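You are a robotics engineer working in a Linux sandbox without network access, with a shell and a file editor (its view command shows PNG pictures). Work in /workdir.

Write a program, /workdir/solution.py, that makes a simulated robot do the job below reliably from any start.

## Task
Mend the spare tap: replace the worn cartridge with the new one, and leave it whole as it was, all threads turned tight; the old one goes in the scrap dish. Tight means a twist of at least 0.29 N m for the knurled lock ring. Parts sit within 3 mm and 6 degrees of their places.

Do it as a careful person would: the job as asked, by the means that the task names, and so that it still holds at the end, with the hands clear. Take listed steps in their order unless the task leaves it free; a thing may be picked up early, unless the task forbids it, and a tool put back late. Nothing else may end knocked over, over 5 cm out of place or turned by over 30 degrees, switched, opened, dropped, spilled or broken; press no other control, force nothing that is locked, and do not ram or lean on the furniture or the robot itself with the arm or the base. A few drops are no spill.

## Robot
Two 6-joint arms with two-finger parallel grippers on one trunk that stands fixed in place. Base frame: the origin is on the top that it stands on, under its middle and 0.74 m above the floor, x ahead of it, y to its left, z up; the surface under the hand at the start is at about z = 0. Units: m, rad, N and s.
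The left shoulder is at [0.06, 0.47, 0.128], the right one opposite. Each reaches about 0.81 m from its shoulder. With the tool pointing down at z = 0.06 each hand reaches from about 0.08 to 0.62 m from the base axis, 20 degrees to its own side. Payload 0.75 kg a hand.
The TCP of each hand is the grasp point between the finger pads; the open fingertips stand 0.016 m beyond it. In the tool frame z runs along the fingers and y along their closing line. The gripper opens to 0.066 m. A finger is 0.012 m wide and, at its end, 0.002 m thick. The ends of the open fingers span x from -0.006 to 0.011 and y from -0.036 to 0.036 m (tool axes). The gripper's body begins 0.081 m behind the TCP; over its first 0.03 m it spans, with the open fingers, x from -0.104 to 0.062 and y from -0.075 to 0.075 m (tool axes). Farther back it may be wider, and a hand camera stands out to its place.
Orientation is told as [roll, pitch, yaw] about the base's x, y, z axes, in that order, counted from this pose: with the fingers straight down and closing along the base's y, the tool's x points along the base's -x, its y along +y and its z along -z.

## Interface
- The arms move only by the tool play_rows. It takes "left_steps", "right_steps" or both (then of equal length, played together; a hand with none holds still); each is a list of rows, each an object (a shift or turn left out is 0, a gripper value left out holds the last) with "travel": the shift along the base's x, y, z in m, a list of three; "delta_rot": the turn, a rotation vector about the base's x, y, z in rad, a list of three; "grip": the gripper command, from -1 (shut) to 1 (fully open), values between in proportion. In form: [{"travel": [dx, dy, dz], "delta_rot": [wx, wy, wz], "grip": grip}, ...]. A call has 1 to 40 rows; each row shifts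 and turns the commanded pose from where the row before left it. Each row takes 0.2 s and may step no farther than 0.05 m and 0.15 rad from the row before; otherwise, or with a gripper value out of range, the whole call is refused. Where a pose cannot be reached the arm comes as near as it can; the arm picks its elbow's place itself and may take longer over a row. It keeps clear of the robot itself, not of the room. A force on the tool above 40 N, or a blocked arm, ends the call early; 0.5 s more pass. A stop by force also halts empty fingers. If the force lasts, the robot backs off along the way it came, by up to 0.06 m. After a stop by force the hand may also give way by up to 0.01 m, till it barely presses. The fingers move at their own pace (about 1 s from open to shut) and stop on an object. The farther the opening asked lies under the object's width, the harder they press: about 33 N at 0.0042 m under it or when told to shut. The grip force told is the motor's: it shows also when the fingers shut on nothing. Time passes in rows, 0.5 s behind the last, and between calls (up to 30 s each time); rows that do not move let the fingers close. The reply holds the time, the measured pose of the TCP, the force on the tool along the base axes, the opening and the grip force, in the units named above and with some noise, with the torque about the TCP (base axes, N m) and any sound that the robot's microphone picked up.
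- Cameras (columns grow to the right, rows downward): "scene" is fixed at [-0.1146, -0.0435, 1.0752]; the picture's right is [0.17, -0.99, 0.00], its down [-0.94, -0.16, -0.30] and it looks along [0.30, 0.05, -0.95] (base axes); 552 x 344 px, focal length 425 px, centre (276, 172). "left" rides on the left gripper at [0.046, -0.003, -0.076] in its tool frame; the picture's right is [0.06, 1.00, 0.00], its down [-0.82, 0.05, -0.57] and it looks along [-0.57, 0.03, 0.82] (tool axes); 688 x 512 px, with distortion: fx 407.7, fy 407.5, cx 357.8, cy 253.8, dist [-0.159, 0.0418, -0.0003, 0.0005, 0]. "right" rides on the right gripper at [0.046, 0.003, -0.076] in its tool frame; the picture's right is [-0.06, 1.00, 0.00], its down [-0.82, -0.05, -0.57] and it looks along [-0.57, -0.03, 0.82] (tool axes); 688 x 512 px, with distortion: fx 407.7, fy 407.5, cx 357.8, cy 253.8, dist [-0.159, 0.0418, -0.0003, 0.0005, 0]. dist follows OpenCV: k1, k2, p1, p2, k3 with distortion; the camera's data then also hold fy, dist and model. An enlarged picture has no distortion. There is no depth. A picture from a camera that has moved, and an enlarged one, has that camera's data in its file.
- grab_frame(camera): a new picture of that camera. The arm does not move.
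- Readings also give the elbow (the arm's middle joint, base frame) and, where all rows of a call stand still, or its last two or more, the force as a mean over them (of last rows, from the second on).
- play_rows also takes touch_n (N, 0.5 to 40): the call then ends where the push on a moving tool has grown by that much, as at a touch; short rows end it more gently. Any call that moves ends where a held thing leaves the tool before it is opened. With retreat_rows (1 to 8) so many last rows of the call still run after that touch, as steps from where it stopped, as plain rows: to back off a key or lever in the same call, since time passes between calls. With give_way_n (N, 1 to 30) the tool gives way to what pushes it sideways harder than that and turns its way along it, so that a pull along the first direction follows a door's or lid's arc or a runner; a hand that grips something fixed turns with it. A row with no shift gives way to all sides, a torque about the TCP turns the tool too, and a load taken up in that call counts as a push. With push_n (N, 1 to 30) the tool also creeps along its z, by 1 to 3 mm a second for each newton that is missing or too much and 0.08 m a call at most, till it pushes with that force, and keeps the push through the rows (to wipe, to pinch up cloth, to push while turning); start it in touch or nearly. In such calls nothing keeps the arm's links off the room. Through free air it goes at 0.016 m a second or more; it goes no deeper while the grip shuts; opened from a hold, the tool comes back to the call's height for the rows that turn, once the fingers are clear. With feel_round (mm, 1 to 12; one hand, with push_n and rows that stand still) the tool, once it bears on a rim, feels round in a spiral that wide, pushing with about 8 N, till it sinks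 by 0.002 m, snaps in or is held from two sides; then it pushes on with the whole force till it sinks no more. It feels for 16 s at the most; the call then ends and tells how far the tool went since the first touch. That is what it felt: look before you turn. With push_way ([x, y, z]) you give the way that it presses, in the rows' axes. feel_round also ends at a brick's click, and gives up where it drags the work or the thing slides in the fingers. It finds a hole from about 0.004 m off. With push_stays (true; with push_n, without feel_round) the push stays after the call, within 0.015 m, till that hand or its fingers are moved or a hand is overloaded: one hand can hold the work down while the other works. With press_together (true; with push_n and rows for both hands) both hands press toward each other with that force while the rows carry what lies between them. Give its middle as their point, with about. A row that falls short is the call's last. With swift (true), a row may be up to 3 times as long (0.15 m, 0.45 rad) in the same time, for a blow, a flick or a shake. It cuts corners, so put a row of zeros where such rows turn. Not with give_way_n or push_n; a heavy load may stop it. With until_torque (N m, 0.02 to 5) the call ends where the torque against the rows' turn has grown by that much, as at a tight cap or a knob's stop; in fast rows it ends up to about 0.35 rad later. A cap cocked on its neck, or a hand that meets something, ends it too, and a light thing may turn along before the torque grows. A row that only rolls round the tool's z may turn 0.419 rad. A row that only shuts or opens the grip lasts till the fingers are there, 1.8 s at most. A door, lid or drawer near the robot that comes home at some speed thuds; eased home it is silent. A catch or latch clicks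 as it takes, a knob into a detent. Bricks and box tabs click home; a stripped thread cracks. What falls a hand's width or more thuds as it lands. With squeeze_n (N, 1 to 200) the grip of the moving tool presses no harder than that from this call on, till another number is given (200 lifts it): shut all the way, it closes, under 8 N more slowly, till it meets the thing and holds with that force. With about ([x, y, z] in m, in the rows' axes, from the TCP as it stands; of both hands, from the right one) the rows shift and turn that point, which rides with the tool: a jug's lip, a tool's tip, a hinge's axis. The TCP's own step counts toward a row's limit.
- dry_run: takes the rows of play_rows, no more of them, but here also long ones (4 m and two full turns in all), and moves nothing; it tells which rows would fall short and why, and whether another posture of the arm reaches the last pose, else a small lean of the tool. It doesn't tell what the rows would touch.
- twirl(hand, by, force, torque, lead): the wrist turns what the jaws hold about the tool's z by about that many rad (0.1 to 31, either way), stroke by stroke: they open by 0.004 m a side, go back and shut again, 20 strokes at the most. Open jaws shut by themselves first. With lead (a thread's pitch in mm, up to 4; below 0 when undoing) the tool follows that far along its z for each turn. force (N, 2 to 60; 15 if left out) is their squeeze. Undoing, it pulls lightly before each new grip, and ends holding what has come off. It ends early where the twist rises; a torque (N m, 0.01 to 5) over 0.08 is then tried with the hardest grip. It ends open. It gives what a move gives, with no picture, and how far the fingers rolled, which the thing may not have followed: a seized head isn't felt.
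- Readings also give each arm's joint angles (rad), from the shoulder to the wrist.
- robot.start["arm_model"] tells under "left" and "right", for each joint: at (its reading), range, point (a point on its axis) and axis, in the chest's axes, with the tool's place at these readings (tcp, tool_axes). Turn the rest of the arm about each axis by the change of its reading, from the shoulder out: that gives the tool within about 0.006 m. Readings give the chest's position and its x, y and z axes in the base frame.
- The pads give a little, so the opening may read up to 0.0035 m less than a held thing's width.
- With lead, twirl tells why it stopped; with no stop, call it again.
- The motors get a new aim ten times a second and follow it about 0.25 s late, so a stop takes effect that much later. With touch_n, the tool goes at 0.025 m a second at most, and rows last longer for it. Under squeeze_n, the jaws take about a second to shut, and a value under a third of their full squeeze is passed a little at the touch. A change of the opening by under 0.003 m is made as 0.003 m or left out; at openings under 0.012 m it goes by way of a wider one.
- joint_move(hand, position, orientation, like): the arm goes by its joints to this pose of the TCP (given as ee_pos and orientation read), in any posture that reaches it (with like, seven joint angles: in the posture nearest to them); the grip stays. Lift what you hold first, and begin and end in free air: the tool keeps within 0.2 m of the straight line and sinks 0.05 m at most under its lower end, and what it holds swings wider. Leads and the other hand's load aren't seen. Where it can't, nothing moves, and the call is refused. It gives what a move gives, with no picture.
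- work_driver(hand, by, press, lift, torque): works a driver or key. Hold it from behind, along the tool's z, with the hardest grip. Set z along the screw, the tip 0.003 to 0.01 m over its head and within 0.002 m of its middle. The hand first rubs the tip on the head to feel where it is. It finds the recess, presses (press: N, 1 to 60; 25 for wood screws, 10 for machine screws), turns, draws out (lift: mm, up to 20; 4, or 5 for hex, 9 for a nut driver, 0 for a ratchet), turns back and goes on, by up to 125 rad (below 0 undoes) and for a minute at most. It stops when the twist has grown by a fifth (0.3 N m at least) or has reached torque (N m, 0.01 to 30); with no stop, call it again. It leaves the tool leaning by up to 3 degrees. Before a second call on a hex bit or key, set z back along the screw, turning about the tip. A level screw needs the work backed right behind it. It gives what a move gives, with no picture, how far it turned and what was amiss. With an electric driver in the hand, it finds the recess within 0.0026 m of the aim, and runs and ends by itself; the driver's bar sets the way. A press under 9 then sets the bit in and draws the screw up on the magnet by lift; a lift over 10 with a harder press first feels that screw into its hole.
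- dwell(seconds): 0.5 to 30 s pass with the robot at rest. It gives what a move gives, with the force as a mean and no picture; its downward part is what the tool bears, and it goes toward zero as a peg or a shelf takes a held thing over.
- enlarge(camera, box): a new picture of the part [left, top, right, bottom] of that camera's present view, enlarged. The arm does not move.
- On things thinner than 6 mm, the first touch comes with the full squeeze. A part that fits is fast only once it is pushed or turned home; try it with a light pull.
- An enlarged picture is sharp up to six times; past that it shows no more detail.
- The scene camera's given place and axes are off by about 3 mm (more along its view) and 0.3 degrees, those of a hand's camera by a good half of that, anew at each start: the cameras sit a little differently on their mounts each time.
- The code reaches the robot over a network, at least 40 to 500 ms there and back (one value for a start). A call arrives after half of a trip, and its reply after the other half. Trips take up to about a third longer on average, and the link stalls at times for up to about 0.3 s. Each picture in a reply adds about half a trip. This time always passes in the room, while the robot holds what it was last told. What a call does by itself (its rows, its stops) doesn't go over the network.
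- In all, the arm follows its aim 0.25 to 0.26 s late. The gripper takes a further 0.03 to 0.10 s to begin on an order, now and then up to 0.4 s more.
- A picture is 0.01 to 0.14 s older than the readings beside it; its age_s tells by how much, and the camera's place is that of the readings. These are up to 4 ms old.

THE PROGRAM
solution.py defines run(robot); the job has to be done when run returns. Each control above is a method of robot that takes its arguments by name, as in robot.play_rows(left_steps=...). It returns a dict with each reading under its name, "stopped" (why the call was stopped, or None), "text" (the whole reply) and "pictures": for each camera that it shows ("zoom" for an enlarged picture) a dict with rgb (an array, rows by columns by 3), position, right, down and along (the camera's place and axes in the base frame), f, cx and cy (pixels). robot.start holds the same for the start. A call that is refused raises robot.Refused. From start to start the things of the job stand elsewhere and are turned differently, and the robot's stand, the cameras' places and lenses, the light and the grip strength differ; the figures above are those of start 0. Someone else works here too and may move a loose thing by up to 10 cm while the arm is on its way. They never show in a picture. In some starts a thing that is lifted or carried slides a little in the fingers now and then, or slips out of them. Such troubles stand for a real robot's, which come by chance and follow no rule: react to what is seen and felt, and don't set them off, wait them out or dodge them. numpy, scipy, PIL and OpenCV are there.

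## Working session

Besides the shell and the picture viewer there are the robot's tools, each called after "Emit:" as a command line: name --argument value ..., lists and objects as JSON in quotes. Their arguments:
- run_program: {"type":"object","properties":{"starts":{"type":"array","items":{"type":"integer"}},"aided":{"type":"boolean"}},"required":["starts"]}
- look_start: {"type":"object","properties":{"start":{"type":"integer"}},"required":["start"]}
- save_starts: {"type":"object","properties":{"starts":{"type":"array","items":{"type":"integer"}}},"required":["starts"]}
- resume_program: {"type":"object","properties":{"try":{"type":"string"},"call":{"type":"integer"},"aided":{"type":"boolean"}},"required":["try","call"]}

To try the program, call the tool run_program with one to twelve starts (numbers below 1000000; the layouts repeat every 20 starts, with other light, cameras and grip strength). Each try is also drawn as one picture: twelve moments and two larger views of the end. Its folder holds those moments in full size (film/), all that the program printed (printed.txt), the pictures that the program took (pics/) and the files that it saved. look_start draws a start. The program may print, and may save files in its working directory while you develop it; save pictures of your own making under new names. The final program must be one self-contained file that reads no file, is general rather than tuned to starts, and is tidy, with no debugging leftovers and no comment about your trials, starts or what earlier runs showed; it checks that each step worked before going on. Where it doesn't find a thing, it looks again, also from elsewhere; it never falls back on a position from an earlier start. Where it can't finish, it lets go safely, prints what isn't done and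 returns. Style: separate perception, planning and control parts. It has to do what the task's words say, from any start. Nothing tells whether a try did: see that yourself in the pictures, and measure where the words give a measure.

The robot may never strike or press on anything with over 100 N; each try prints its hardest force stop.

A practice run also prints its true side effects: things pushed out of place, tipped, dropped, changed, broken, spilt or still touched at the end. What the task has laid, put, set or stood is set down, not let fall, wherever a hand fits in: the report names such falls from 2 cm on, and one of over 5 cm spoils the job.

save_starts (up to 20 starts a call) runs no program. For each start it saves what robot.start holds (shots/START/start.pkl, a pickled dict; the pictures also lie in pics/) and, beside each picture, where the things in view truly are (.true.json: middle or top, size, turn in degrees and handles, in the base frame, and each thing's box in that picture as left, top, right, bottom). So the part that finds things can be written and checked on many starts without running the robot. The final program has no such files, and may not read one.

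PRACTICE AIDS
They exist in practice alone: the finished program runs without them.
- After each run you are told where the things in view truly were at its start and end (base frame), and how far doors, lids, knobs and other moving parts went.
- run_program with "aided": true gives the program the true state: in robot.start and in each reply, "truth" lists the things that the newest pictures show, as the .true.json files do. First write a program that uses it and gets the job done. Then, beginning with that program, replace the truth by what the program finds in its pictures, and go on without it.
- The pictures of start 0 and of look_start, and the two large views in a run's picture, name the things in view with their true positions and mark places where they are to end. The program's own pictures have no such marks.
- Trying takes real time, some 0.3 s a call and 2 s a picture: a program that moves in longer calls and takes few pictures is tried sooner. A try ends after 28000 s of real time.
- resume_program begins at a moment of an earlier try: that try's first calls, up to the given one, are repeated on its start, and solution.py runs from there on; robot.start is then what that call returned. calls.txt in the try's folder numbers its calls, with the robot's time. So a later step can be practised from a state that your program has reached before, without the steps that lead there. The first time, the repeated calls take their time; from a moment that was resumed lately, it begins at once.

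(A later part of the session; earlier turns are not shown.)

```bash
cd /workdir && grep -h "leaflet\|Trying\|MODE" runs/054_start{710,654}/notes.txt | head -20; echo ---717; sed -n '/== 8 /,/== 10 /p' runs/054_start717/notes.txt | cut -c1-170; echo ---702; sed -n '/== 8 /,$p' runs/054_start702/notes.txt | cut -c1-190 | head -120
```

```text
MODE {}
    leaflet 1 100 0 0 305
    leaflet 2 100 0 0 305
    leaflet 3 100 0 0 305
    leaflet 4 137 40 0 216
MODE {}
    leaflet 1 100 0 0 305
    leaflet 2 100 0 0 305
    leaflet 3 119 80 2 216
    leaflet 4 119 84 3 216
---717
== 8 fit the new cartridge (call 130, t 294)
  look 132 r at [  47 -184  114] 82 1.01 inn [0.8 0.4 0.3] st [0.1 0.5 0. ]
    near new cartridge 0.90 100 [  44.8 -184.5    8.6] err [-0.2  0.5 -0.9] 0.2
  pick 132 r new cartridge w9 cost 0 [  45 -185   83] yaw 120 pitch -0 roll -0
  placing 136 [  0   0 166] yaw 106 pitch -0 roll 0 tilt 0 0.1s
  look 138 r at [ -1  -1 216] 60 1.00 inn [-0.7 -0.4 -0.1] st [0.1 0.5 0. ]
    held new cartridge 0.64 55 [ -0.4  -0.6 141.3] err [-0.4  0.4 -0.2] 0.2 slide [ 0.1  0.  -0.7 -0.1  0.4  0. ]
  placing 138 [  0   0 166] yaw 106 pitch 0 roll 0 tilt 0 0.0s
    lower False calls 145-149 miss [-0.2  0.5  5.2  0.6 -0.2  0.3] F [ 5. 15. 13.]
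ASKEW left 151
== 9 put back the thrust ring (call 151, t 339)
  look 152 l at [ 44 285  74] 77 0.95 inn [-0.1  0.1 -0.1] st [ 0.4 -2.   0.1]
    Wnear handle 0.68 48 [-13.6 163.9   8.7] err [-0.6 -1.  -0.5] 0.1
    Wnear heat limit ring 0.76 100 [ 46.  213.8  18.1] err [-0.  -0.2 -0.4] (yaw -0)
    Wnear lock ring 0.96 73 [-46.6 303.1   8.9] err [-1.6  0.1 -0.6] (yaw -122)
    near thrust ring 0.61 100 [ 44.8 286.   18.2] err [-0.2  1.  -0.3] (yaw -0)
  pick 152 l thrust ring w36 cost 0 [ 45 286  34] yaw -90 pitch -0 roll -0
  placing 155 [  1  -3 143] yaw -90 pitch 0 roll -0 tilt 0 0.1s
  look 158 l at [  1  -3 200] 77 0.94 inn [ 0.1 -0.1 -0.2] st [ 0.3 -1.9  0.1]
    held thrust ring 0.81 79 [  0.9  -2.1 184.9] err [-0.1  0.9  1.4] (yaw -0) slide [-0.3  0.1 -1.5  0.1  2.   0. ]
  placing 158 [  1  -3 142] yaw -90 pitch 1 roll -0 tilt 0 0.0s
    lower False calls 162-171 miss [-0.4 -1.1  7.  -1.  -0.2 -0.1] F [ 2. -5. 12.]
  look 174 l at [  0  -3 187] 102 0.90 inn [-0.1 -0.2 -0. ] st [ 0.3 -1.2  0.1]
    near thrust ring 0.36 79 [ -1.1   4.1 125.9] err [ -2.1   5.1 -18.6] (yaw 3) truetilt 21
    standing thrust ring 0.35 81 [-235.   -49.6   -0.3] err [-236.   -48.6 -144.8] (yaw 3) truetilt 21
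Trying again: the thrust ring is not where it should be.
  look 177 l at [ -1 110 213] 194 0.89 inn [-0.2 -0.2 -0. ] st [ 0.4 -0.8  0.1]
    fallen thrust ring 0.91 86 [  0.9  -3.3 143.6] err [-0.1 -2.3 -0.9] (yaw 3) truetilt 21 1s
  look 179 l at [-50 169 199] 201 0.95 inn [-0.2  0.2 -0. ] st [ 0.3 -1.   0.1]
    fallen thrust ring 0.78 175 [  0.8   0.2 146.8] err [-0.2  1.2  2.3] (yaw 3) truetilt 21 2s
  look 181 l at [ -1  -1 192] 106 0.90 inn [0.7 0.6 0. ] st [ 0.3 -0.7  0.1]
    near thrust ring 0.86 97 [  0.7  -0.  146.4] err [-0.3  1.   1.9] (yaw 3) truetilt 21
  pick 181 l thrust ring w36 cost 3 [  0  -3 161] yaw -93 pitch -1 roll -2
    pull True x1 w 35.7 grip 10.2
  placing 188 [  1   2 141] yaw -90 pitch 20 roll 0 tilt 0 0.1s
  look 190 l at [  1   1 196] 73 0.91 inn [-0.3 -0.1 -0.1] st [ 0.4 -0.8  0.1]
    held thrust ring 0.79 77 [  1.2  -2.4 180.9] err [ 0.2 -0.4  1.4] (yaw 4) slide [-0.1  0.1  0.2  0.3  0.9 -2. ]
  placing 190 [  1   2 141] yaw -90 pitch 20 roll -0 tilt 0 0.0s
    lower False calls 192-199 miss [-0.1 -1.2  4.9 -0.9 -0.1 -0.1] F [-2.  2.  1.]
CHECK CARTRIDGE thrust ring 201
  look 203 l at [  1   0 192] 107 0.90 inn [-0.1  0.2  0.1] st [ 0.4 -0.7  0.1]
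    near thrust ring 0.44 76 [  1.7  -2.7 126.1] err [ 0.7 -0.7 -4.4] (yaw 1)
    standing thrust ring 0.29 74 [-233.   -22.     0.2] err [-234.   -20.  -130.3] (yaw 1)
  pick 203 l thrust ring w36 cost 0 [  2  -3 142] yaw -90 pitch -0 roll -0
    pull True x1 w 35.5 grip 10.5
  placing 208 [ 45 284  33] yaw -90 pitch 0 roll 0 tilt 0 0.1s
  look 210 l at [ 44 283  79] 55 0.93 inn [ 0.2  0.2 -0.1] st [ 0.4 -0.8  0.1]
    Wnear heat limit ring 0.82 97 [ 45.8 214.6  18.1] err [-0.2  0.6 -0.4] (yaw -0)
    Wnear lock ring 0.91 74 [-46.3 303.7   8.9] err [-1.3  0.7 -0.6] (yaw -122)
    held thrust ring 0.77 81 [ 44.1 286.3  69.2] err [ 0.1  0.3 -0.3] (yaw 3) slide [ 2.1  0.1 -4.9 -0.1 -0.5  0. ]
  placing 210 [ 45 282  28] yaw -90 pitch -0 roll 0 tilt 0 0.0s
    lower True calls 212-215 miss [ 0.2 -0.4  0.9 -0.2 -0.2  0.1] F [-2.  1.  2.]
  look 217 l at [ 45 282  72] 73 0.95 inn [0.1 0.7 0.1] st [ 0.6 -0.9  0.1]
    Wnear handle 0.75 46 [-13.6 165.1   8.7] err [-0.6  0.3 -0.5] 0.1
    Wnear heat limit ring 0.91 101 [ 45.8 214.8  18. ] err [-0.2  0.8 -0.5] (yaw -0)
    Wnear lock ring 0.91 69 [-46.4 304.    8.8] err [-1.4  1.  -0.7] (yaw -122)
    near thrust ring 0.63 100 [ 45.7 285.4  18.1] err [-0.3  1.4 -0.4] (yaw 3)
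  look 219 r at [  1  -2 194] 92 0.97 inn [ 0.1  0.1 -0.2] st [ 0.2  0.2 -0. ]
    near new cartridge 0.48 87 [ 0.9  1.8 91.4] err [-0.1  2.8 -4.1] -0.9
    standing new cartridge 0.00 30 [40.7 46.9 17. ] err [ 39.7  47.9 -78.5] -39.5
  look 221 r at [  2   2 192] 97 1.02 inn [-0.   0.1  0.3] st [ 0.3  0.1 -0. ]
    near new cartridge 0.55 87 [ 0.6  1.7 91.9] err [-0.4  2.7 -3.6] -1.4
    standing new cartridge 0.10 39 [-36.6  41.6  16.5] err [-37.6  42.6 -79. ] 31.6
  pick 221 r new cartridge w9 cost 0 [  1   2 166] yaw 102 pitch -0 roll -0
Trying again: the new cartridge is not in the fingers.
  look 228 r at [  1   2 191] 95 1.02 inn [-0.  0.  0.] st [ 0.3  0.2 -0. ]
    near new cartridge 0.59 87 [ 0.3  1.4 92.4] err [-0.7  2.4 -3.1] 0.7
    standing new cartridge 0.17 40 [-31.4  36.7  15.1] err [-32.4  37.7 -80.4] -11.6
  pick 228 r new cartridge w9 cost 0 [  0   1 167] yaw 104 pitch -0 roll -0
    pull True x1 w 9.0 grip 28.7
  placing 234 [  0  -1 167] yaw 90 pitch -0 roll 0 tilt 0 0.0s
  look 236 r at [  0  -1 208] 64 0.97 inn [-0.1  0.  -0.1] st [0.3 0.1 0. ]
    held new cartridge 0.74 53 [  0.6  -1.7 133. ] err [-0.4  1.3 -1.5] 1.1 slide [ 0.9 -0.1 -1.6  0.3  0.9 -0.2]
  placing 236 [  0  -1 166] yaw 90 pitch 0 roll 0 tilt 0 0.0s
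    lower True calls 240-244 miss [ 0.2  1.   1.   0.   0.1 -0. ] F [ 5. 16.  4.]
  look 247 r at [  1  -1 193] 91 0.95 inn [-0.  -0.   0.1] st [0.2 0.1 0. ]
    near new cartridge 0.76 87 [ 0.4 -0.6 91.3] err [-0.6  0.4  0.8] -0.4
CHECKED 247
  look 248 l at [ 46 281  74] 76 0.93 inn [-0.1  0.1 -0. ] st [ 0.5 -1.   0.1]
    Wnear handle 0.83 45 [-13.6 165.4   8.6] err [-0.6  0.6 -0.6] 0.1
    Wnear heat limit ring 0.79 101 [ 45.8 215.2  18.1] err [-0.2  1.2 -0.4] (yaw -0)
    Wnear lock ring 0.92 68 [-46.4 304.3   8.8] err [-1.4  1.3 -0.7] (yaw -122)
    near thrust ring 0.64 100 [ 45.6 285.8  18.1] err [-0.4  1.8 -0.4] (yaw 3)
  pick 248 l thrust ring w36 cost 0 [ 46 286  34] yaw -90 pitch -0 roll -0
  placing 252 [  1  -1 143] yaw -90 pitch 0 roll -0 tilt 0 0.1s
  look 255 l at [  1   0 201] 79 0.96 inn [-0.1 -0.6  0.1] st [ 0.4 -0.6  0.1]
    held thrust ring 0.80 79 [  1.5  -0.3 185.4] err [-0.5  0.7  1.9] (yaw 2) slide [ 0.3  0.2 -1.   0.2  1.8 -0.1]
  placing 255 [  1   0 142] yaw -90 pitch 1 roll -0 tilt 0 0.1s
    lower True calls 257-260 miss [ 0.4 -0.1  2.  -0.2 -0.2  0.2] F [ 1. -3.  2.]
  look 263 l at [  1   1 191] 103 0.90 inn [-0.1 -0.1  0.1] st [ 0.3 -0.6  0.1]
    near thrust ring 0.73 81 [  1.2  -1.2 126.4] err [0.2 0.8 0.9] (yaw 2)
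== 10 put back the lock ring (call 263, t 585)
---702
== 8 fit the new cartridge (call 144, t 338)
  look 146 r at [  46 -182  113] 82 1.01 inn [ 1.2  0.1 -0.8] st [0.1 0.6 0. ]
    near new cartridge 0.86 100 [  44.7 -184.5    8.5] err [-0.3  0.5 -1. ] -0.6
  pick 146 r new cartridge w9 cost 0 [  45 -184   83] yaw 119 pitch -0 roll -0
  placing 150 [  1   1 166] yaw 65 pitch 0 roll -0 tilt 0 0.1s
  look 152 r at [  1   0 211] 82 0.98 inn [-0.5 -1.   0.7] st [0.  0.7 0. ]
    held new cartridge 0.69 56 [ -0.1  -0.5 138.7] err [-1.1  1.5  1.2] -0.2 slide [ 0.6  0.4 -2.1 -0.5  0.7 -0.1]
  placing 152 [  1   1 164] yaw 65 pitch 0 roll 0 tilt 0 0.0s
    lower False calls 153-157 miss [ 0.  -0.6  5.8  0.3 -0.1  0.2] F [-2. -6. -2.]
ASKEW left 159
== 9 put back the thrust ring (call 159, t 375)
  look 160 l at [ 45 284  76] 85 0.96 inn [-0.3  0.1 -0.1] st [ 0.3 -2.1  0.1]
    Wnear heat limit ring 0.79 100 [ 45.1 213.6  18.1] err [ 0.1 -0.4 -0.4] (yaw -0)
    Wnear lock ring 0.93 73 [-47.  303.9   8.9] err [-2.  -0.1 -0.6] (yaw -122)
    near thrust ring 0.74 100 [ 45.3 285.9  18.2] err [ 0.3 -0.1 -0.3] (yaw -0)
  pick 160 l thrust ring w36 cost 0 [ 45 286  34] yaw -90 pitch -0 roll -0
  placing 164 [  0  -2 142] yaw -90 pitch 0 roll 0 tilt 0 0.1s
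  look 167 l at [  1  -2 198] 77 0.95 inn [ 0.1 -0.2  0.1] st [ 0.1 -1.6  0.1]
    held thrust ring 0.84 79 [  1.2  -1.9 183.3] err [0.2 0.1 1.8] (yaw -1) slide [ 0.3  0.1 -1.1  0.3  1.8 -0.1]
  placing 167 [  0  -1 141] yaw -90 pitch 1 roll -0 tilt 0 0.0s
    lower False calls 169-176 miss [ 0.2 -0.2  4.9 -0.6 -0.2 -0.1] F [ 0. -3.  4.]
  look 179 l at [  0   0 192] 104 0.90 inn [-0.4  0.5  0. ] st [ 0.1 -1.5  0.1]
    near thrust ring 0.47 78 [ -0.2  -3.  126.1] err [-0.2 -2.  -4.4] (yaw -1)
    standing thrust ring 0.31 100 [-227.4  -48.6   -0.4] err [-227.4  -47.6 -130.9] (yaw -1)
== 10 put back the lock ring (call 179, t 427)
  look 181 l at [-45 303  72] 96 0.94 inn [ 0.6 -0.9  0.1] st [ 0.1 -2.1  0.1]
    Wnear handle 0.66 120 [-14.8 165.2   8.3] err [ 0.2 -1.8 -0.9] -0.3
    Wnear cover dome 0.83 100 [-35.7 234.2   8.9] err [ 0.3 -0.8 -0.1] (yaw -0)
    near lock ring 0.88 100 [-45.5 303.2   8.9] err [-0.5 -0.8 -0.6] (yaw -122)
  pick 181 l lock ring w50 cost 0 [-45 303  29] yaw -90 pitch -0 roll -0
  placing 185 [  0  -2 139] yaw -90 pitch -0 roll 0 tilt 0 0.1s
  look 187 l at [  0  -1 202] 90 0.92 inn [-0.4 -0.1 -0. ] st [ 0.1 -1.8  0.1]
    held lock ring 0.86 82 [  0.2  -1.2 182.8] err [ 0.2 -1.2  0.3] (yaw -122) slide [ 0.   0.1 -0.6 -0.   0.2 -0. ]
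  placing 187 [  0  -1 138] yaw -90 pitch 0 roll 0 tilt 0 0.0s
    lower True calls 189-191 miss [-0.3 -0.7  0.9  0.1  0.1 -0.1] F [ 0.  0. -3.]
  look 193 l at [  0  -2 191] 123 0.90 inn [0.1 0.3 0.3] st [ 0.1 -1.6  0.1]
    near lock ring 0.88 89 [  0.3  -1.7 118.9] err [ 0.3 -0.7  0.4] (yaw -122)
 [197: -9 T0.06 w49.2] [198: -54 T0.08 w49.2] [199: -54 T0.1 w49.2] [200: -54 T0.11 w49.2] [201: -54 T0.09 w49.2]
 [205: -9 T0.03 w49.6] [206: -54 T0.1 w49.2] [207: -54 T0.2 w48.8] [208: -53 T0.31 w48.8] [209: -2 T0.3 w48.8] [210: -2 T0.33 w48.8] [211: -2 T0.33 w48.8] [212: -2 T0.3 w48.8] [213: -2 T0.33
    near lock ring 0.82 88 [  0.1  -0.8 117.4] err [0.1 0.2 0.9] (yaw 174)
 [239: -7 T0.49 w48.8] [240: -2 T0.38 w48.8] [241: -2 T0.34 w48.8] [242: -2 T0.35 w48.8] [243: -1 T0.3 w48.8] [244: -2 T0.31 w48.8] [245: -1 T0.36 w48.8] [246: -1 T0.31 w48.8] [247: -1 T0.4 
  look 266 l at [  0   0 192] 125 0.91 inn [-0.1  0.2 -0.1] st [-0.3 -0.8 -0. ]
    near lock ring 0.79 88 [ -0.1  -0.4 117.2] err [-0.1 -0.4  0.7] (yaw 130)
  pick 266 l lock ring w50 cost 0 [  0   0 137] yaw -90 pitch -0 roll -0
 [273: 43 T-0.48 w48.5]    pull True x3 w 48.8 grip 32.3
    pull True x4 w 48.5 grip 31.1
  MOVED 281 tap stand [-5.  5.  0.] 0.0
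  ! 281 stopped in row 5 (left hand): the force on the tool passed its limit at 40 N (the readings are from after the stop); the commanded pose is now the mea
Trying again: the left hand was stopped on its way.
  MOVED 282 tap stand [-2.  2.  1.] 0.0
  ! 282 stopped in row 5 (left hand): the force on the tool passed its limit at 40 N (the readings are from after the stop); the commanded pose is now the mea
CHECK CARTRIDGE lock ring 282
  placing 282 [-45 303  29] yaw -90 pitch -1 roll 0 tilt 0 0.1s
  MOVED 283 tap stand [-3.  2. -2.] 0.0
  ! 283 stopped in row 4 (left hand): the force on the tool passed its limit at 40 N (the readings are from after the stop); the commanded pose is now the mea
Trying again: the left hand was stopped on its way.
  ! 284 stopped in row 5 (left hand): the held thing left the tool; the commanded pose is now the measured one
  placing 284 [-45 303  29] yaw -90 pitch -1 roll 0 tilt 0 0.1s
  MOVED 285 tap stand [-10.   6.   0.] -4.0
  ! 285 stopped in row 7 (left hand): the force on the tool passed its limit at 40 N (the readings are from after the stop); the commanded pose is now the mea
Trying again: the left hand was stopped on its way.
  look 289 l at [ -1 110 215] NOFIT 133 0.62 inn [0. 0. 0.] st [-0.3 -0.8 -0. ]
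  look 291 l at [-51 168 199] 209 0.95 inn [-0.7 -2.5 -0. ] st [-18.2  11.8  -4.1]
    fallen lock ring 0.51 55 [ -4.6   1.9 117.5] err [ 13.4 -12.1   1. ] (yaw 163) 1s
  look 293 l at [  0 221 211] 271 0.99 inn [0.2 2.6 0.1] st [-18.   13.7  -4.1]
    fallen lock ring 0.40 108 [ -0.5   3.7 112. ] err [ 17.5 -10.3  -4.5] (yaw 163) 1s
  look 295 l at [-28 271 171] 207 1.00 inn [-0.2 -0.  -0.2] st [-18.   13.5  -4.2]
    fallen lock ring 0.33 149 [ -3.7   3.3 116.7] err [ 14.3 -10.7   0.2] (yaw 163) 4s
  look 297 l at [ 20 325 190] 275 0.99 inn [ 0.4  0.4 -0. ] st [-17.8  13.3  -4.1]
    fallen lock ring 0.40 145 [ -1.4   2.9 117.4] err [ 16.6 -11.1   0.9] (yaw 163) 5s
  look 299 l at [111 397 169] 147 1.01 inn [ 0.3  0.  -0.2] st [-17.9  13.1  -4.1]
    fallen lock ring 0.40 142 [ -1.3   2.6 117.2] err [ 16.7 -11.4   0.7] (yaw 163) 5s
  look 301 r at [  21 -325  191] 145 0.67 inn [ 0.  -0.5 -0.1] st [-0.   0.5  0. ]
    fallen lock ring 0.49 289 [ -81.5 -292.8   27.2] err [ -63.5 -306.8  -89.3] (yaw 163) 15s
  look 303 r at [   1 -222  211] 230 0.94 inn [ 0.  -2.   0.4] st [-17.8  13.3  -4.2]
    fallen lock ring 0.50 287 [ -73.5 -256.5   45.7] err [ -55.5 -270.5  -70.8] (yaw 163) 16s
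  look 305 r at [   1 -109  215] 228 0.96 inn [0.2 1.  0. ] st [-17.9  13.5  -4.3]
    fallen lock ring 0.50 287 [ -73.5 -256.5   45.7] err [ -55.5 -270.5  -70.8] (yaw 163) 14s
  look 307 r at [ -50 -169  201] 209 1.00 inn [-0.3  0.2 -0. ] st [-17.9  13.9  -4.2]
    fallen lock ring 0.50 287 [ -73.5 -256.5   45.7] err [ -55.5 -270.5  -70.8] (yaw 163) 16s
  look 309 r at [ -30 -270  171] 205 1.00 inn [-0.  -0.4 -0.2] st [-17.7  14.   -4.2]
    fallen lock ring 0.47 429 [ -78.2 -259.5   32.9] err [ -60.2 -273.5  -83.6] (yaw 163) 23s
  look 311 r at [ 111 -398  169] 133 0.99 inn [ 0.7  1.  -0.6] st [-17.5  15.6  -4.2]
    fallen lock ring 0.47 429 [ -78.2 -259.5   32.9] err [ -60.2 -273.5  -83.6] (yaw 163) 8s
Traceback (most recent call last):
  File "solution.py", line 2356, in run
    try: main(SPY)
         ~~~~^^^^^
  File "solution.py", line 2387, in main
    do_steps(job)
    ~~~~~~~~^^^^^
  File "solution.py", line 2341, in do_steps
    print(f'== {i} {name} (call {SPY.n}, t {SPY.t:.0f})'); job.do(*step)
                                                           ~~~~~~^^^^^^^
  File "solution.py", line 2187, in do
    if step(*arguments):
       ~~~~^^^^^^^^^^^^
  File "solution.py", line 2263, in <lambda>
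    else: old=getattr(owner,name); setattr(owner,name,lambda *a,**k: fn(old,*a,**k))
                                                                     ~~^^^^^^^^^^^^
  File "solution.py", line 2377, in _
    r=f(j,part)
  File "solution.py", line 2142, in fit
    self.check_cartridge(part)
    ~~~~~~~~~~~~~~~~~~~~^^^^^^
  File "solution.py", line 2263, in <lambda>
    else: old=getattr(owner,name); setattr(owner,name,lambda *a,**k: fn(old,*a,**k))
                                                                     ~~^^^^^^^^^^^^
  File "solution.py", line 2291, in _
    print('CHECK CARTRIDGE',ring,SPY.n); f(j,ring); print('CHECKED',SPY.n)
                                         ~^^^^^^^^
  File "solution.py", line 2161, in check_cartridge
    self.do(self.take_off, part)
    ~~~~~~~^^^^^^^^^^^^^^^^^^^^^
  File "solution.py", line 2187, in do
    if step(*arguments):
       ~~~~^^^^^^^^^^^^
  File "solution.py", line 2116, in take_off
    hand = self.hand_for(part)
  File "solution.py", line 1841, in hand_for
```

```bash
cd /workdir && cat src/*.py > solution.py && python3 dev/lint.py solution.py; wc -l src/*.py; diff -r src src_v7 | grep -c '^[<>]'
```

```text
unused def run
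blank mm
blank remembered
blank Solid
blank Calibration
blank across
blank Link
blank Worker
blank Job
dups [] undefined []
2230 lines
   140 src/00_head.py
    93 src/10_model.py
   195 src/20_camera.py
   220 src/21_bench.py
   328 src/22_shape.py
    57 src/23_parts.py
    87 src/30_calib.py
   367 src/35_plan.py
   148 src/40_arm.py
   107 src/41_hand.py
   473 src/50_job.py
    14 src/90_run.py
  2229 total
97
```

```bash
cd /workdir && cat src/50_job.py
```

```text
# =============================================================================
# Control: handling the parts
# =============================================================================

class Worker:
    """Finds, takes, carries and fits parts, and keeps track of where they are."""

    def __init__(self, link, left, right):
        self.link, self.left, self.right = link, left, right
        self.places = {part: upright(part.seat * UP) for part in (*RESTS, WORN)}
        self.stand, self.surroundings, self.picture = ORIGIN, Surroundings(), None
        self.seats = {}      # each part's place in the stand's frame, as it was seen before it came off
        self.fast = set()    # the parts that were snapped home or turned tight
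        self.mishaps = []    # the poses that a tool was sent to when something went wrong
        self.overview = []   # pictures of the bench from both its ends
        self.tugged = False  # whether something was drawn off the tap since the cartridge was seen in its slots

    def other(self, hand):
        return self.right if hand is self.left else self.left

    def planner(self):
        fixtures = [(TAP_SHAPE, self.stand), (WALL_SHAPE, self.stand), *((PEG_SHAPE, upright(peg)) for peg in PEGS)]
        held = [hand.grip.part for hand in (self.left, self.right) if hand.grip]
        lost = [part for part in (*RESTS, WORN, NEW) if part not in self.places and part not in held]
        return Planner(self.surroundings, fixtures, self.places, lost, self.mishaps)

    # ---- looking

    def things(self, but=None):
        """The shapes and poses of what may hide something."""
        held = [(hand.grip.part, hand.pose @ hand.grip.hold) for hand in (self.left, self.right) if hand.grip]
        known = [(part.shape, pose) for part, pose in [*self.places.items(), *held] if part is not but]
        return [(TAP_SHAPE, self.stand)] + known

    def note(self, part, pose):
        self.places[part] = upright(pose.p, pose.yaw * bool(part.shape.period)) if stands(pose) else pose

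    def look(self, hand):
        """A hand's picture; what sits on the tap follows the stand to where that is seen."""
        self.picture = hand.look(self.things())
        shift, self.stand = hand.calibration.stand @ self.stand.inverse(), hand.calibration.stand
        for part, place in self.places.items():
            if on_tap(place):
                self.note(part, shift @ place)
        return self.picture

    def watch(self, hand, but=None):
        """A hand's picture, in which it also looks whether the loose things around have been moved."""
        picture = self.look(hand)
        for part, place in self.places.items():
            near = level_distance(place.p, hand.pose.p) < 2 * Planner.NUDGE
            if near and hand.fitted and not on_tap(hand.pose) and not on_tap(place) and part is not but:
                others = self.things(but=part)
                if find_near(picture, part.shape, place, others).share < 0.5:
                    moved = find_standing(picture, part.shape, place.p, Planner.NUDGE, others)
                    if moved.merit(0.8) > 0.65:
                        self.note(part, moved.pose)
        return picture

    def spot(self, part, picture):
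        """Looks for a part where it should be, and else for it standing anywhere; tells whether it was found."""
        others, sighting = self.things(but=part), Sighting()
        if part in self.places:
            sighting = find_near(picture, part.shape, self.places.pop(part), others)
        if sighting.share < 0.6:
            elsewhere = find_standing(picture, part.shape, picture.pose.apply(150 * MM * UP), 200 * MM, others)
            if elsewhere.merit(0.7) >= max(0.6, sighting.share + 0.08):
                sighting = elsewhere
            elif sighting.share < 0.42:
                return False
        self.note(part, sighting.pose)
        return True

    def search(self, hand, part):
        """Looks for a lost part from one place after another, till the pictures agree on where and how it lies."""
        pictures, poses, sighting, enough = [], [], Sighting(), min(0.62 + 0.04 * len(self.mishaps), 0.75)
        pins = [self.stand.apply(part.seat * UP), *(RESTS[ring] for ring in (LIMIT, WASHER) if part in (LIMIT, WASHER))]
        nearest_first = sorted(lookouts(hand), key=lambda pose: np.linalg.norm(pose.p - hand.pose.p))
        for looker, pose in [*((hand, pose) for pose in nearest_first),
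                             *((self.other(hand), pose) for pose in lookouts(self.other(hand)))]:
            if sighting.merit(1.7) >= enough and ground_under(sighting.pose.p) > 0:
                break    # off the board, the leaflet's edges may pass for a part till all the pictures are in
            if looker.can_be_at(pose):
                self.travel(looker, pose, opening=None if looker.grip else FULL_OPENING)
                picture = self.look(looker)
                if looker.fitted:
                    pictures.append(picture)
                    sighting = find_fallen(pictures, part.shape, poses, pins, self.things(), self.surroundings)
        if sighting.merit(1.7) < 0.5:
            raise Failure(f"the {part} is not to be found")
        self.note(part, sighting.pose)

    def hand_for(self, part):
        """The hand that holds a part or can take it."""
        usual = self.right if part in (WORN, NEW) else self.left
        hands = usual, self.other(usual)
        if not any(hand.grip for hand in hands):
            if part not in self.places:
                self.search(usual, part)
            hands = (hand for hand in hands if self.planner().best_grip(hand, part, self.places[part]))
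            return next(hands, usual)
        return next(hand for hand in hands if hand.grip)

    def approach(self, hand, part):
        """Brings the open hand over a part and looks at it; gives the grip to take it with, if there is one."""
        def hover_for(grip):
            place = self.places[part]
            return self.planner().way_out(grip.tool_for(place) if grip else tool_pose(place.p, hand.facing))[-1]

        def distance(pose):
            return hand.pose.distance_to(pose, 30 * MM, 0.2)

        for _ in range(6):
            grip = self.planner().best_grip(hand, part, self.places[part])
            hover, opening = hover_for(grip), (grip or part).opening
            if max(distance(hover), abs(hand.arm.opening - opening)) > 5 * MM:
                self.travel(hand, hover, opening=opening)
            if not self.spot(part, self.watch(hand, but=part)):
                raise Setback(f"the {part} is not where it should be")
            planner = self.planner()
            allowed = not grip or planner.allows(hand, grip, self.places[part], planner.relief(but=part))
            if allowed and distance(hover_for(grip)) < 6 * MM:
                return grip
        raise Setback(f"the {part} does not stay where it is seen")

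    def update_hold(self, hand, picture):
        part, hold = hand.grip.part, hand.grip.hold
        sighting = find_held(picture, part.shape, hand.pose, hold, self.things(but=part))
        if sighting.share >= 0.5:
            slide = hold.twist_to(hand.pose.inverse() @ sighting.pose)
            within_noise = np.linalg.norm(slide[:3]) < 2.5 * MM and np.linalg.norm(slide[3:5]) < 3 * DEG
            hand.grip = replace(hand.grip, hold=hold.moved(slide * (0.5 if within_noise else 1.0)))

    # ---- moving

    @staticmethod
    def check_width(hand, part):
        if abs(hand.arm.opening - (hand.grip or part).width) > 4 * MM:
            hand.grip = None
            raise Setback(f"the {part} is not in the fingers")

    def travel(self, hand, goal, **options):
        """Goes through the free air to goal, when the other hand has made way."""
        other = self.other(hand)
        if abs(other.pose.p[1]) < 260 * MM:
            other.move(*self.planner().route(other, lookouts(other)[0]))
        hand.move(*self.planner().route(hand, goal), **options)
        if hand.grip:
            self.check_width(hand, hand.grip.part)

    def rise(self, hand, start=None, **options):
        """Goes into the free air from where it is or should be: up with a part, else back along the fingers."""
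        planner, start = self.planner(), start or hand.pose
        self.tugged |= bool(hand.grip and on_tap(start))
        way = [planner.above(start, hand.grip)] if hand.grip else planner.way_out(start)
        hand.move(next(filter(hand.can_be_at, reversed(way)), way[-1]), speed=10 * MM, **options)
        hand.arm.regain_aim()

    def back_off(self, hand):
        with contextlib.suppress(Setback):
            if hand.grip:
                self.check_width(hand, hand.grip.part)
        with contextlib.suppress(Setback):
            self.rise(hand, opening=None if hand.grip else min(hand.arm.opening + 18 * MM, FULL_OPENING), free=False)

    @staticmethod
    def come_down(hand, grasp, opening):
        """Puts the open fingers round a part."""
        def left():
            return (grasp.p - hand.pose.p) @ grasp.R[:, 2]

        hand.settle(grasp.shifted(-left() * grasp.R[:, 2]), within=2 * MM)
        hand.move(grasp, speed=8 * MM, opening=opening)
        if left() > 3 * MM:
            hand.move(grasp, speed=4 * MM, free=False)
        if left() > 3 * MM:
            raise Setback("the fingers do not get round the part")
        hand.settle(grasp)

    def pull(self, hand, forces):
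        """Pulls straight up, harder and harder; tells whether the hand came up."""
        start = hand.pose
        for force in forces:
            hand.move(start.shifted(4 * MM * UP), speed=4 * MM, free=False, push=force * UP)
            if hand.pose.p[2] > start.p[2] + 2.5 * MM:
                return True
        return False

    def pick(self, hand, grip):
        part, place = grip.part, self.places[grip.part]
        grasp = grip.tool_for(place)
        self.fast.discard(part)
        if on_tap(place):
            self.seats.setdefault(part, hand.calibration.stand.inverse() @ place)
        if on_tap(place) and part is LOCK and place.p[2] < LOCK.seat + THREAD_LENGTH + 3 * MM:
            self.unscrew(hand)
            grasp = tool_pose(np.r_[place.p[:2], hand.pose.p[2]], hand.pose.yaw)
        else:
            self.come_down(hand, grasp, grip.opening)
            hand.arm.shut(part.squeeze)
        hold = hand.pose.inverse() @ self.places[part]
        hand.grip = replace(grip, hold=hold.shifted((grip.hold.p - hold.p) * [0, 1, 0]), doubt=0.0)
        self.check_width(hand, part)
        del self.places[part]
        if on_tap(place) and not self.pull(hand, (0, 6, 11, 16, 21)):
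            self.places[part], hand.grip = place, None
            raise Setback(f"the {part} does not come off")
        self.rise(hand, grasp, free=False)
        self.check_width(hand, part)

    def put(self, hand, wanted):
        """Sets the carried part down in the pose that wanted gives, or else where it can be taken better."""
        part = hand.grip.part
        for attempt in range(6):
            planner = self.planner()
            target = planner.placing(hand, wanted())
            release = hand.grip.tool_for(target)
            hover = planner.above(release, hand.grip)
            if attempt and hand.pose.distance_to(hover, 50 * MM, 0.3) < 5 * MM:
                break
            self.travel(hand, hover)
            self.update_hold(hand, self.watch(hand))
        else:
            raise Setback(f"the {part} does not lie still in the fingers")
        in_tap, guided = on_tap(target), on_tap(target) or on_peg(target)
        entry = release.shifted((part.entry - target.p[2] if in_tap else 12 * MM) * UP)
        hand.settle(hover, within=2 * MM)
        hand.move(entry, speed=8 * MM)
        self.check_width(hand, part)
        hand.settle(entry, within=0.7 * MM if in_tap else 1.2 * MM)
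        self.link.sounds = ""
        left = hand.lower(release.shifted(-MM * UP), mm(1.5, 3) if guided else ())
        self.check_width(hand, part)
        if left > (7 if guided else 15) * MM:
            hand.grip = replace(hand.grip, misfits=hand.grip.misfits + 1)
            raise Setback(f"the {part} does not go down")
        if in_tap and part is not LOCK:
            hand.move(release.shifted(-MM * UP), free=False, push=-5 * UP)
        self.listen(part)
        self.note(part, target if stands(target) else settled(part.shape, target))
        opening, hand.grip = hand.grip.opening, None
        self.rise(hand, opening=opening)
        if not stands(self.places[part]):
            del self.places[part]

    def transfer(self, hand, part, wanted, arrived):
        """Tells whether a part is seen to have arrived; if not, it is taken toward its wanted pose."""
        if not hand.grip:
            grip = self.approach(hand, part)
            if arrived(self.places[part]):
                return True
            if not grip:
                raise Failure(f"the {part} lies where the fingers cannot get at it")
            self.pick(hand, grip)
        self.put(hand, wanted)
        return False

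    # ---- fastening

    def unscrew(self, hand):
        """Undoes the lock ring stroke by stroke, and ends holding it."""
        start = tool_pose(self.places[LOCK].p + LOCK.hold * UP, STROKE_FROM)
        gap = max(self.places[LOCK].p[2] - LOCK.seat - 1.5 * MM, 0)
        hand.move(start.raised_to(hand.pose.p[2]))
        self.come_down(hand, start, LOCK.opening)
        for _ in range(10):
            hand.arm.shut(LOCK.squeeze)
            self.check_width(hand, LOCK)
            turned = self.run_up(hand)
            self.check_width(hand, LOCK)
            gap += STROKE / (2 * np.pi) * THREAD_PITCH
            if (gap > THREAD_LENGTH or not turned) and self.pull(hand, (0, 5, 10)):
                self.places[LOCK] = upright(hand.pose.p - LOCK.hold * UP)
                return
            if not turned:
                raise Setback("the lock ring does not turn")
            hand.arm.roll(-STROKE, opening=LOCK.opening)
            hand.settle(start.raised_to(LOCK.seat + LOCK.hold + min(gap, THREAD_LENGTH)))
        raise Failure("the lock ring does not come off its thread")

    @staticmethod
    def run_up(hand):
        """One stroke up the thread, which begins slowly; tells whether the ring yielded."""
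        hand.arm.roll(STROKE / 5, SLOW_ROLL)
        if hand.arm.stopped or hand.arm.twist < -SEATED:
            return False
        hand.arm.roll(STROKE * 4 / 5, until_torque=TIGHT)
        return not hand.arm.stopped

    def screw(self, hand):
        """Turns the lock ring down its thread till it seats, and tightens it."""
        seated = tool_pose(self.places[LOCK].p, STROKE_FROM + STROKE).raised_to(LOCK.seat + LOCK.hold)
        gap = np.clip(self.places[LOCK].p[2] - LOCK.seat, 0, THREAD_LENGTH)
        hand.move(seated.raised_to(hand.pose.p[2]))
        self.come_down(hand, seated.shifted(gap * UP), LOCK.opening)
        for _ in range(8):
            hand.arm.shut(LOCK.squeeze)
            self.check_width(hand, LOCK)
            if self.run_down(hand):
                self.tighten(hand)
                break
            gap = max(gap - STROKE / (2 * np.pi) * THREAD_PITCH, 0)
            hand.arm.roll(STROKE, opening=LOCK.opening)
            hand.settle(seated.shifted(gap * UP))
        self.places[LOCK] = upright(seated.p + (gap - LOCK.hold) * UP)
        self.rise(hand, opening=LOCK.opening)

    @staticmethod
    def run_down(hand):
        """One stroke down the thread, in pieces; tells whether it met the seat."""
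        for piece, share in enumerate((0.04, 0.24, 0.24, 0.24, 0.24)):
            hand.arm.roll(-STROKE * share, SLOW_ROLL, **{"until_torque": SEATED} if piece else {})
            if hand.arm.stopped or hand.arm.twist > SEATED:
                return True
        return False

    def tighten(self, hand):
        """Turns on by small steps; the fingers may slide over the knurl before they bite."""
        twists = []
        for _ in range(24):
            hand.arm.roll(-1.5 * DEG)
            twists.append(hand.arm.twist)
            if twists[-1] >= TIGHT + 0.08 or (len(twists) >= 4 and max(twists[-3:]) < FREE):
                break
        if max(twists[-12:]) >= TIGHT and twists[-1] >= FREE:
            print(f"The lock ring is tight: the wrist read {max(twists[-12:]):.2f} N m.")
            self.fast.add(LOCK)

    def snap(self, hand, part):
        """Presses on a part's top with the fingertips till it is heard to snap home."""
        place = self.places[part]
        top = part.seat + SNAPS[part][1] + FINGER_REACH
        touch = tool_pose(np.r_[place.p[:2], top], hand.pose.yaw)
        hand.move(touch.shifted(6 * MM * UP), speed=8 * MM, opening=SNAPS[part][0])
        hand.settle(touch.shifted(6 * MM * UP))
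        for force in (16, 21, 26):
            hand.move(touch, speed=4 * MM, free=False, push=-force * UP)
            if self.listen(part):
                break
        hand.move(touch.shifted(6 * MM * UP), speed=4 * MM, free=False)
        self.rise(hand)

    def listen(self, part):
        """Notes and tells whether a part has snapped home since the sounds were cleared."""
        if "snap" in self.link.sounds:
            self.fast.add(part)
        return part in self.fast


# =============================================================================
# The job
# =============================================================================

class Job(Worker):
    """The steps of the repair. Each tells whether it is seen to be done, and else works toward that."""

    def get_ready(self, hand, *parts):
        """Calibrates a hand from the end of the board inward, and finds parts and the leaflet on the way."""
        for pose in lookouts(hand)[:2]:
            self.travel(hand, pose)
            picture = self.look(hand)
            if hand.fitted:
                self.overview.append(picture)
                self.surroundings = find_leaflet(self.overview)
            for part in parts:
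                if part not in self.places:
                    self.spot(part, picture)
        for part in parts:
            if part not in self.places:
                self.search(hand, part)
        return hand.fitted

    def take_off(self, part):
        hand = self.hand_for(part)
        rest = upright(RESTS[part] if hand is self.left else SPARE_SPOTS[0] * [1, -1, 1])
        return self.transfer(hand, part, lambda: rest, lambda place: stands(place) and abs(place.p[1]) > 135 * MM)

    def scrap(self, part):
        def in_dish():
            if DISH in self.places and level_distance(hand.pose.p, self.places[DISH].p) < 35 * MM:
                self.spot(DISH, self.picture)
            if DISH not in self.places:
                self.search(hand, DISH)
            self.places[DISH] = self.places[DISH].raised_to(ground_under(self.places[DISH].p))
            return upright(self.places[DISH].p + DISH_FLOOR * UP)

        def arrived(place):
            return level_distance(place.apply(part.shape.middle), in_dish().p) < 28 * MM

        hand = self.hand_for(part)
        return self.transfer(hand, part, in_dish, arrived)

    def fit(self, part):
        def seat(above):
            seen = self.seats[WORN if part is NEW else part]
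            keyed = seen.yaw - wrap(seen.yaw, np.pi / 2)    # the lugs and the square stem allow only quarter turns
            return hand.calibration.stand @ upright(np.r_[seen.p[:2], part.seat + above], keyed)

        if self.tugged and part in (WASHER, LOCK):
            self.check_cartridge(part)
        hand = self.hand_for(part)
        loose = THREAD_LENGTH if part is LOCK and part not in self.fast else 0.0
        if not self.transfer(hand, part, lambda: seat(loose), lambda place: is_at(part, place, seat(0), loose)):
            return False
        if part is NEW:
            self.tugged = False
        if part in self.fast or part not in (LOCK, *SNAPS):
            return True
        if part is LOCK:
            self.screw(hand)
        else:
            self.snap(hand, part)
        return False

    def check_cartridge(self, ring):
        """A ring that is drawn off again may lift the cartridge out of its slots, so that is laid bare and seen to."""
        beneath = [WASHER] if ring is LOCK else []
        for part in (ring, *beneath):
            self.do(self.take_off, part)
        for part in (NEW, *beneath):
            self.do(self.fit, part)

    def withdraw(self):
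        """Sets down what a hand may still hold, and takes both hands away."""
        for hand in sorted((self.left, self.right), key=lambda hand: not hand.grip):
            if hand.grip:
                self.put(hand, lambda: upright(SPARE_SPOTS[0] * [1, hand.sign, 1]))
            self.travel(hand, lookouts(hand)[0], opening=FULL_OPENING)
        return True

    def steps(self):
        """What is to be done, each with its method and that method's arguments."""
        return [("find the new cartridge and the dish", self.get_ready, self.right, NEW, DISH),
                ("find the tap", self.get_ready, self.left),
                *((f"take off the {part}", self.take_off, part) for part in RESTS),
                ("put the worn cartridge in the scrap dish", self.scrap, WORN),
                ("fit the new cartridge", self.fit, NEW),
                *((f"put back the {part}", self.fit, part) for part in reversed(RESTS)),
                ("take the hands away", self.withdraw)]

    def do(self, step, *arguments):
        self.mishaps = []
        for _ in range(16):
            try:
                if step(*arguments):
                    return
            except Setback as setback:
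                print(f"Trying again: {setback}.")
                hand = self.left if self.link.side == "left" else self.right
                self.mishaps.append(hand.goal)
                self.back_off(hand)
        raise Failure("it went wrong again and again")


def find_hands(link):
    """Finds the bench with the scene camera, if need be with the arms out of its way."""
    arms = Arm(link, "left"), Arm(link, "right")
    bench = find_bench(Picture(link.state["pictures"]["scene"]))
    for x, y in ((0.3, 0.4), (0.2, 0.3)):
        if bench is None:
            for arm, sign in zip(arms, (1, -1)):
                arm.jump(tool_pose((x, sign * y, 0.3), -sign * np.pi / 2))
        for camera in ("scene", "right", "left"):
            bench = bench or find_bench(link.picture(camera))
    if bench is None:
        raise Failure("the tap's board is not to be seen")
    hands = [Hand(arm, bench) for arm in arms]
    for hand in hands:
        ready = bench @ lookouts(hand)[0].raised_to(0.24)
        hand.arm.jump(tool_pose(ready.p, ready.yaw))
    return hands
```

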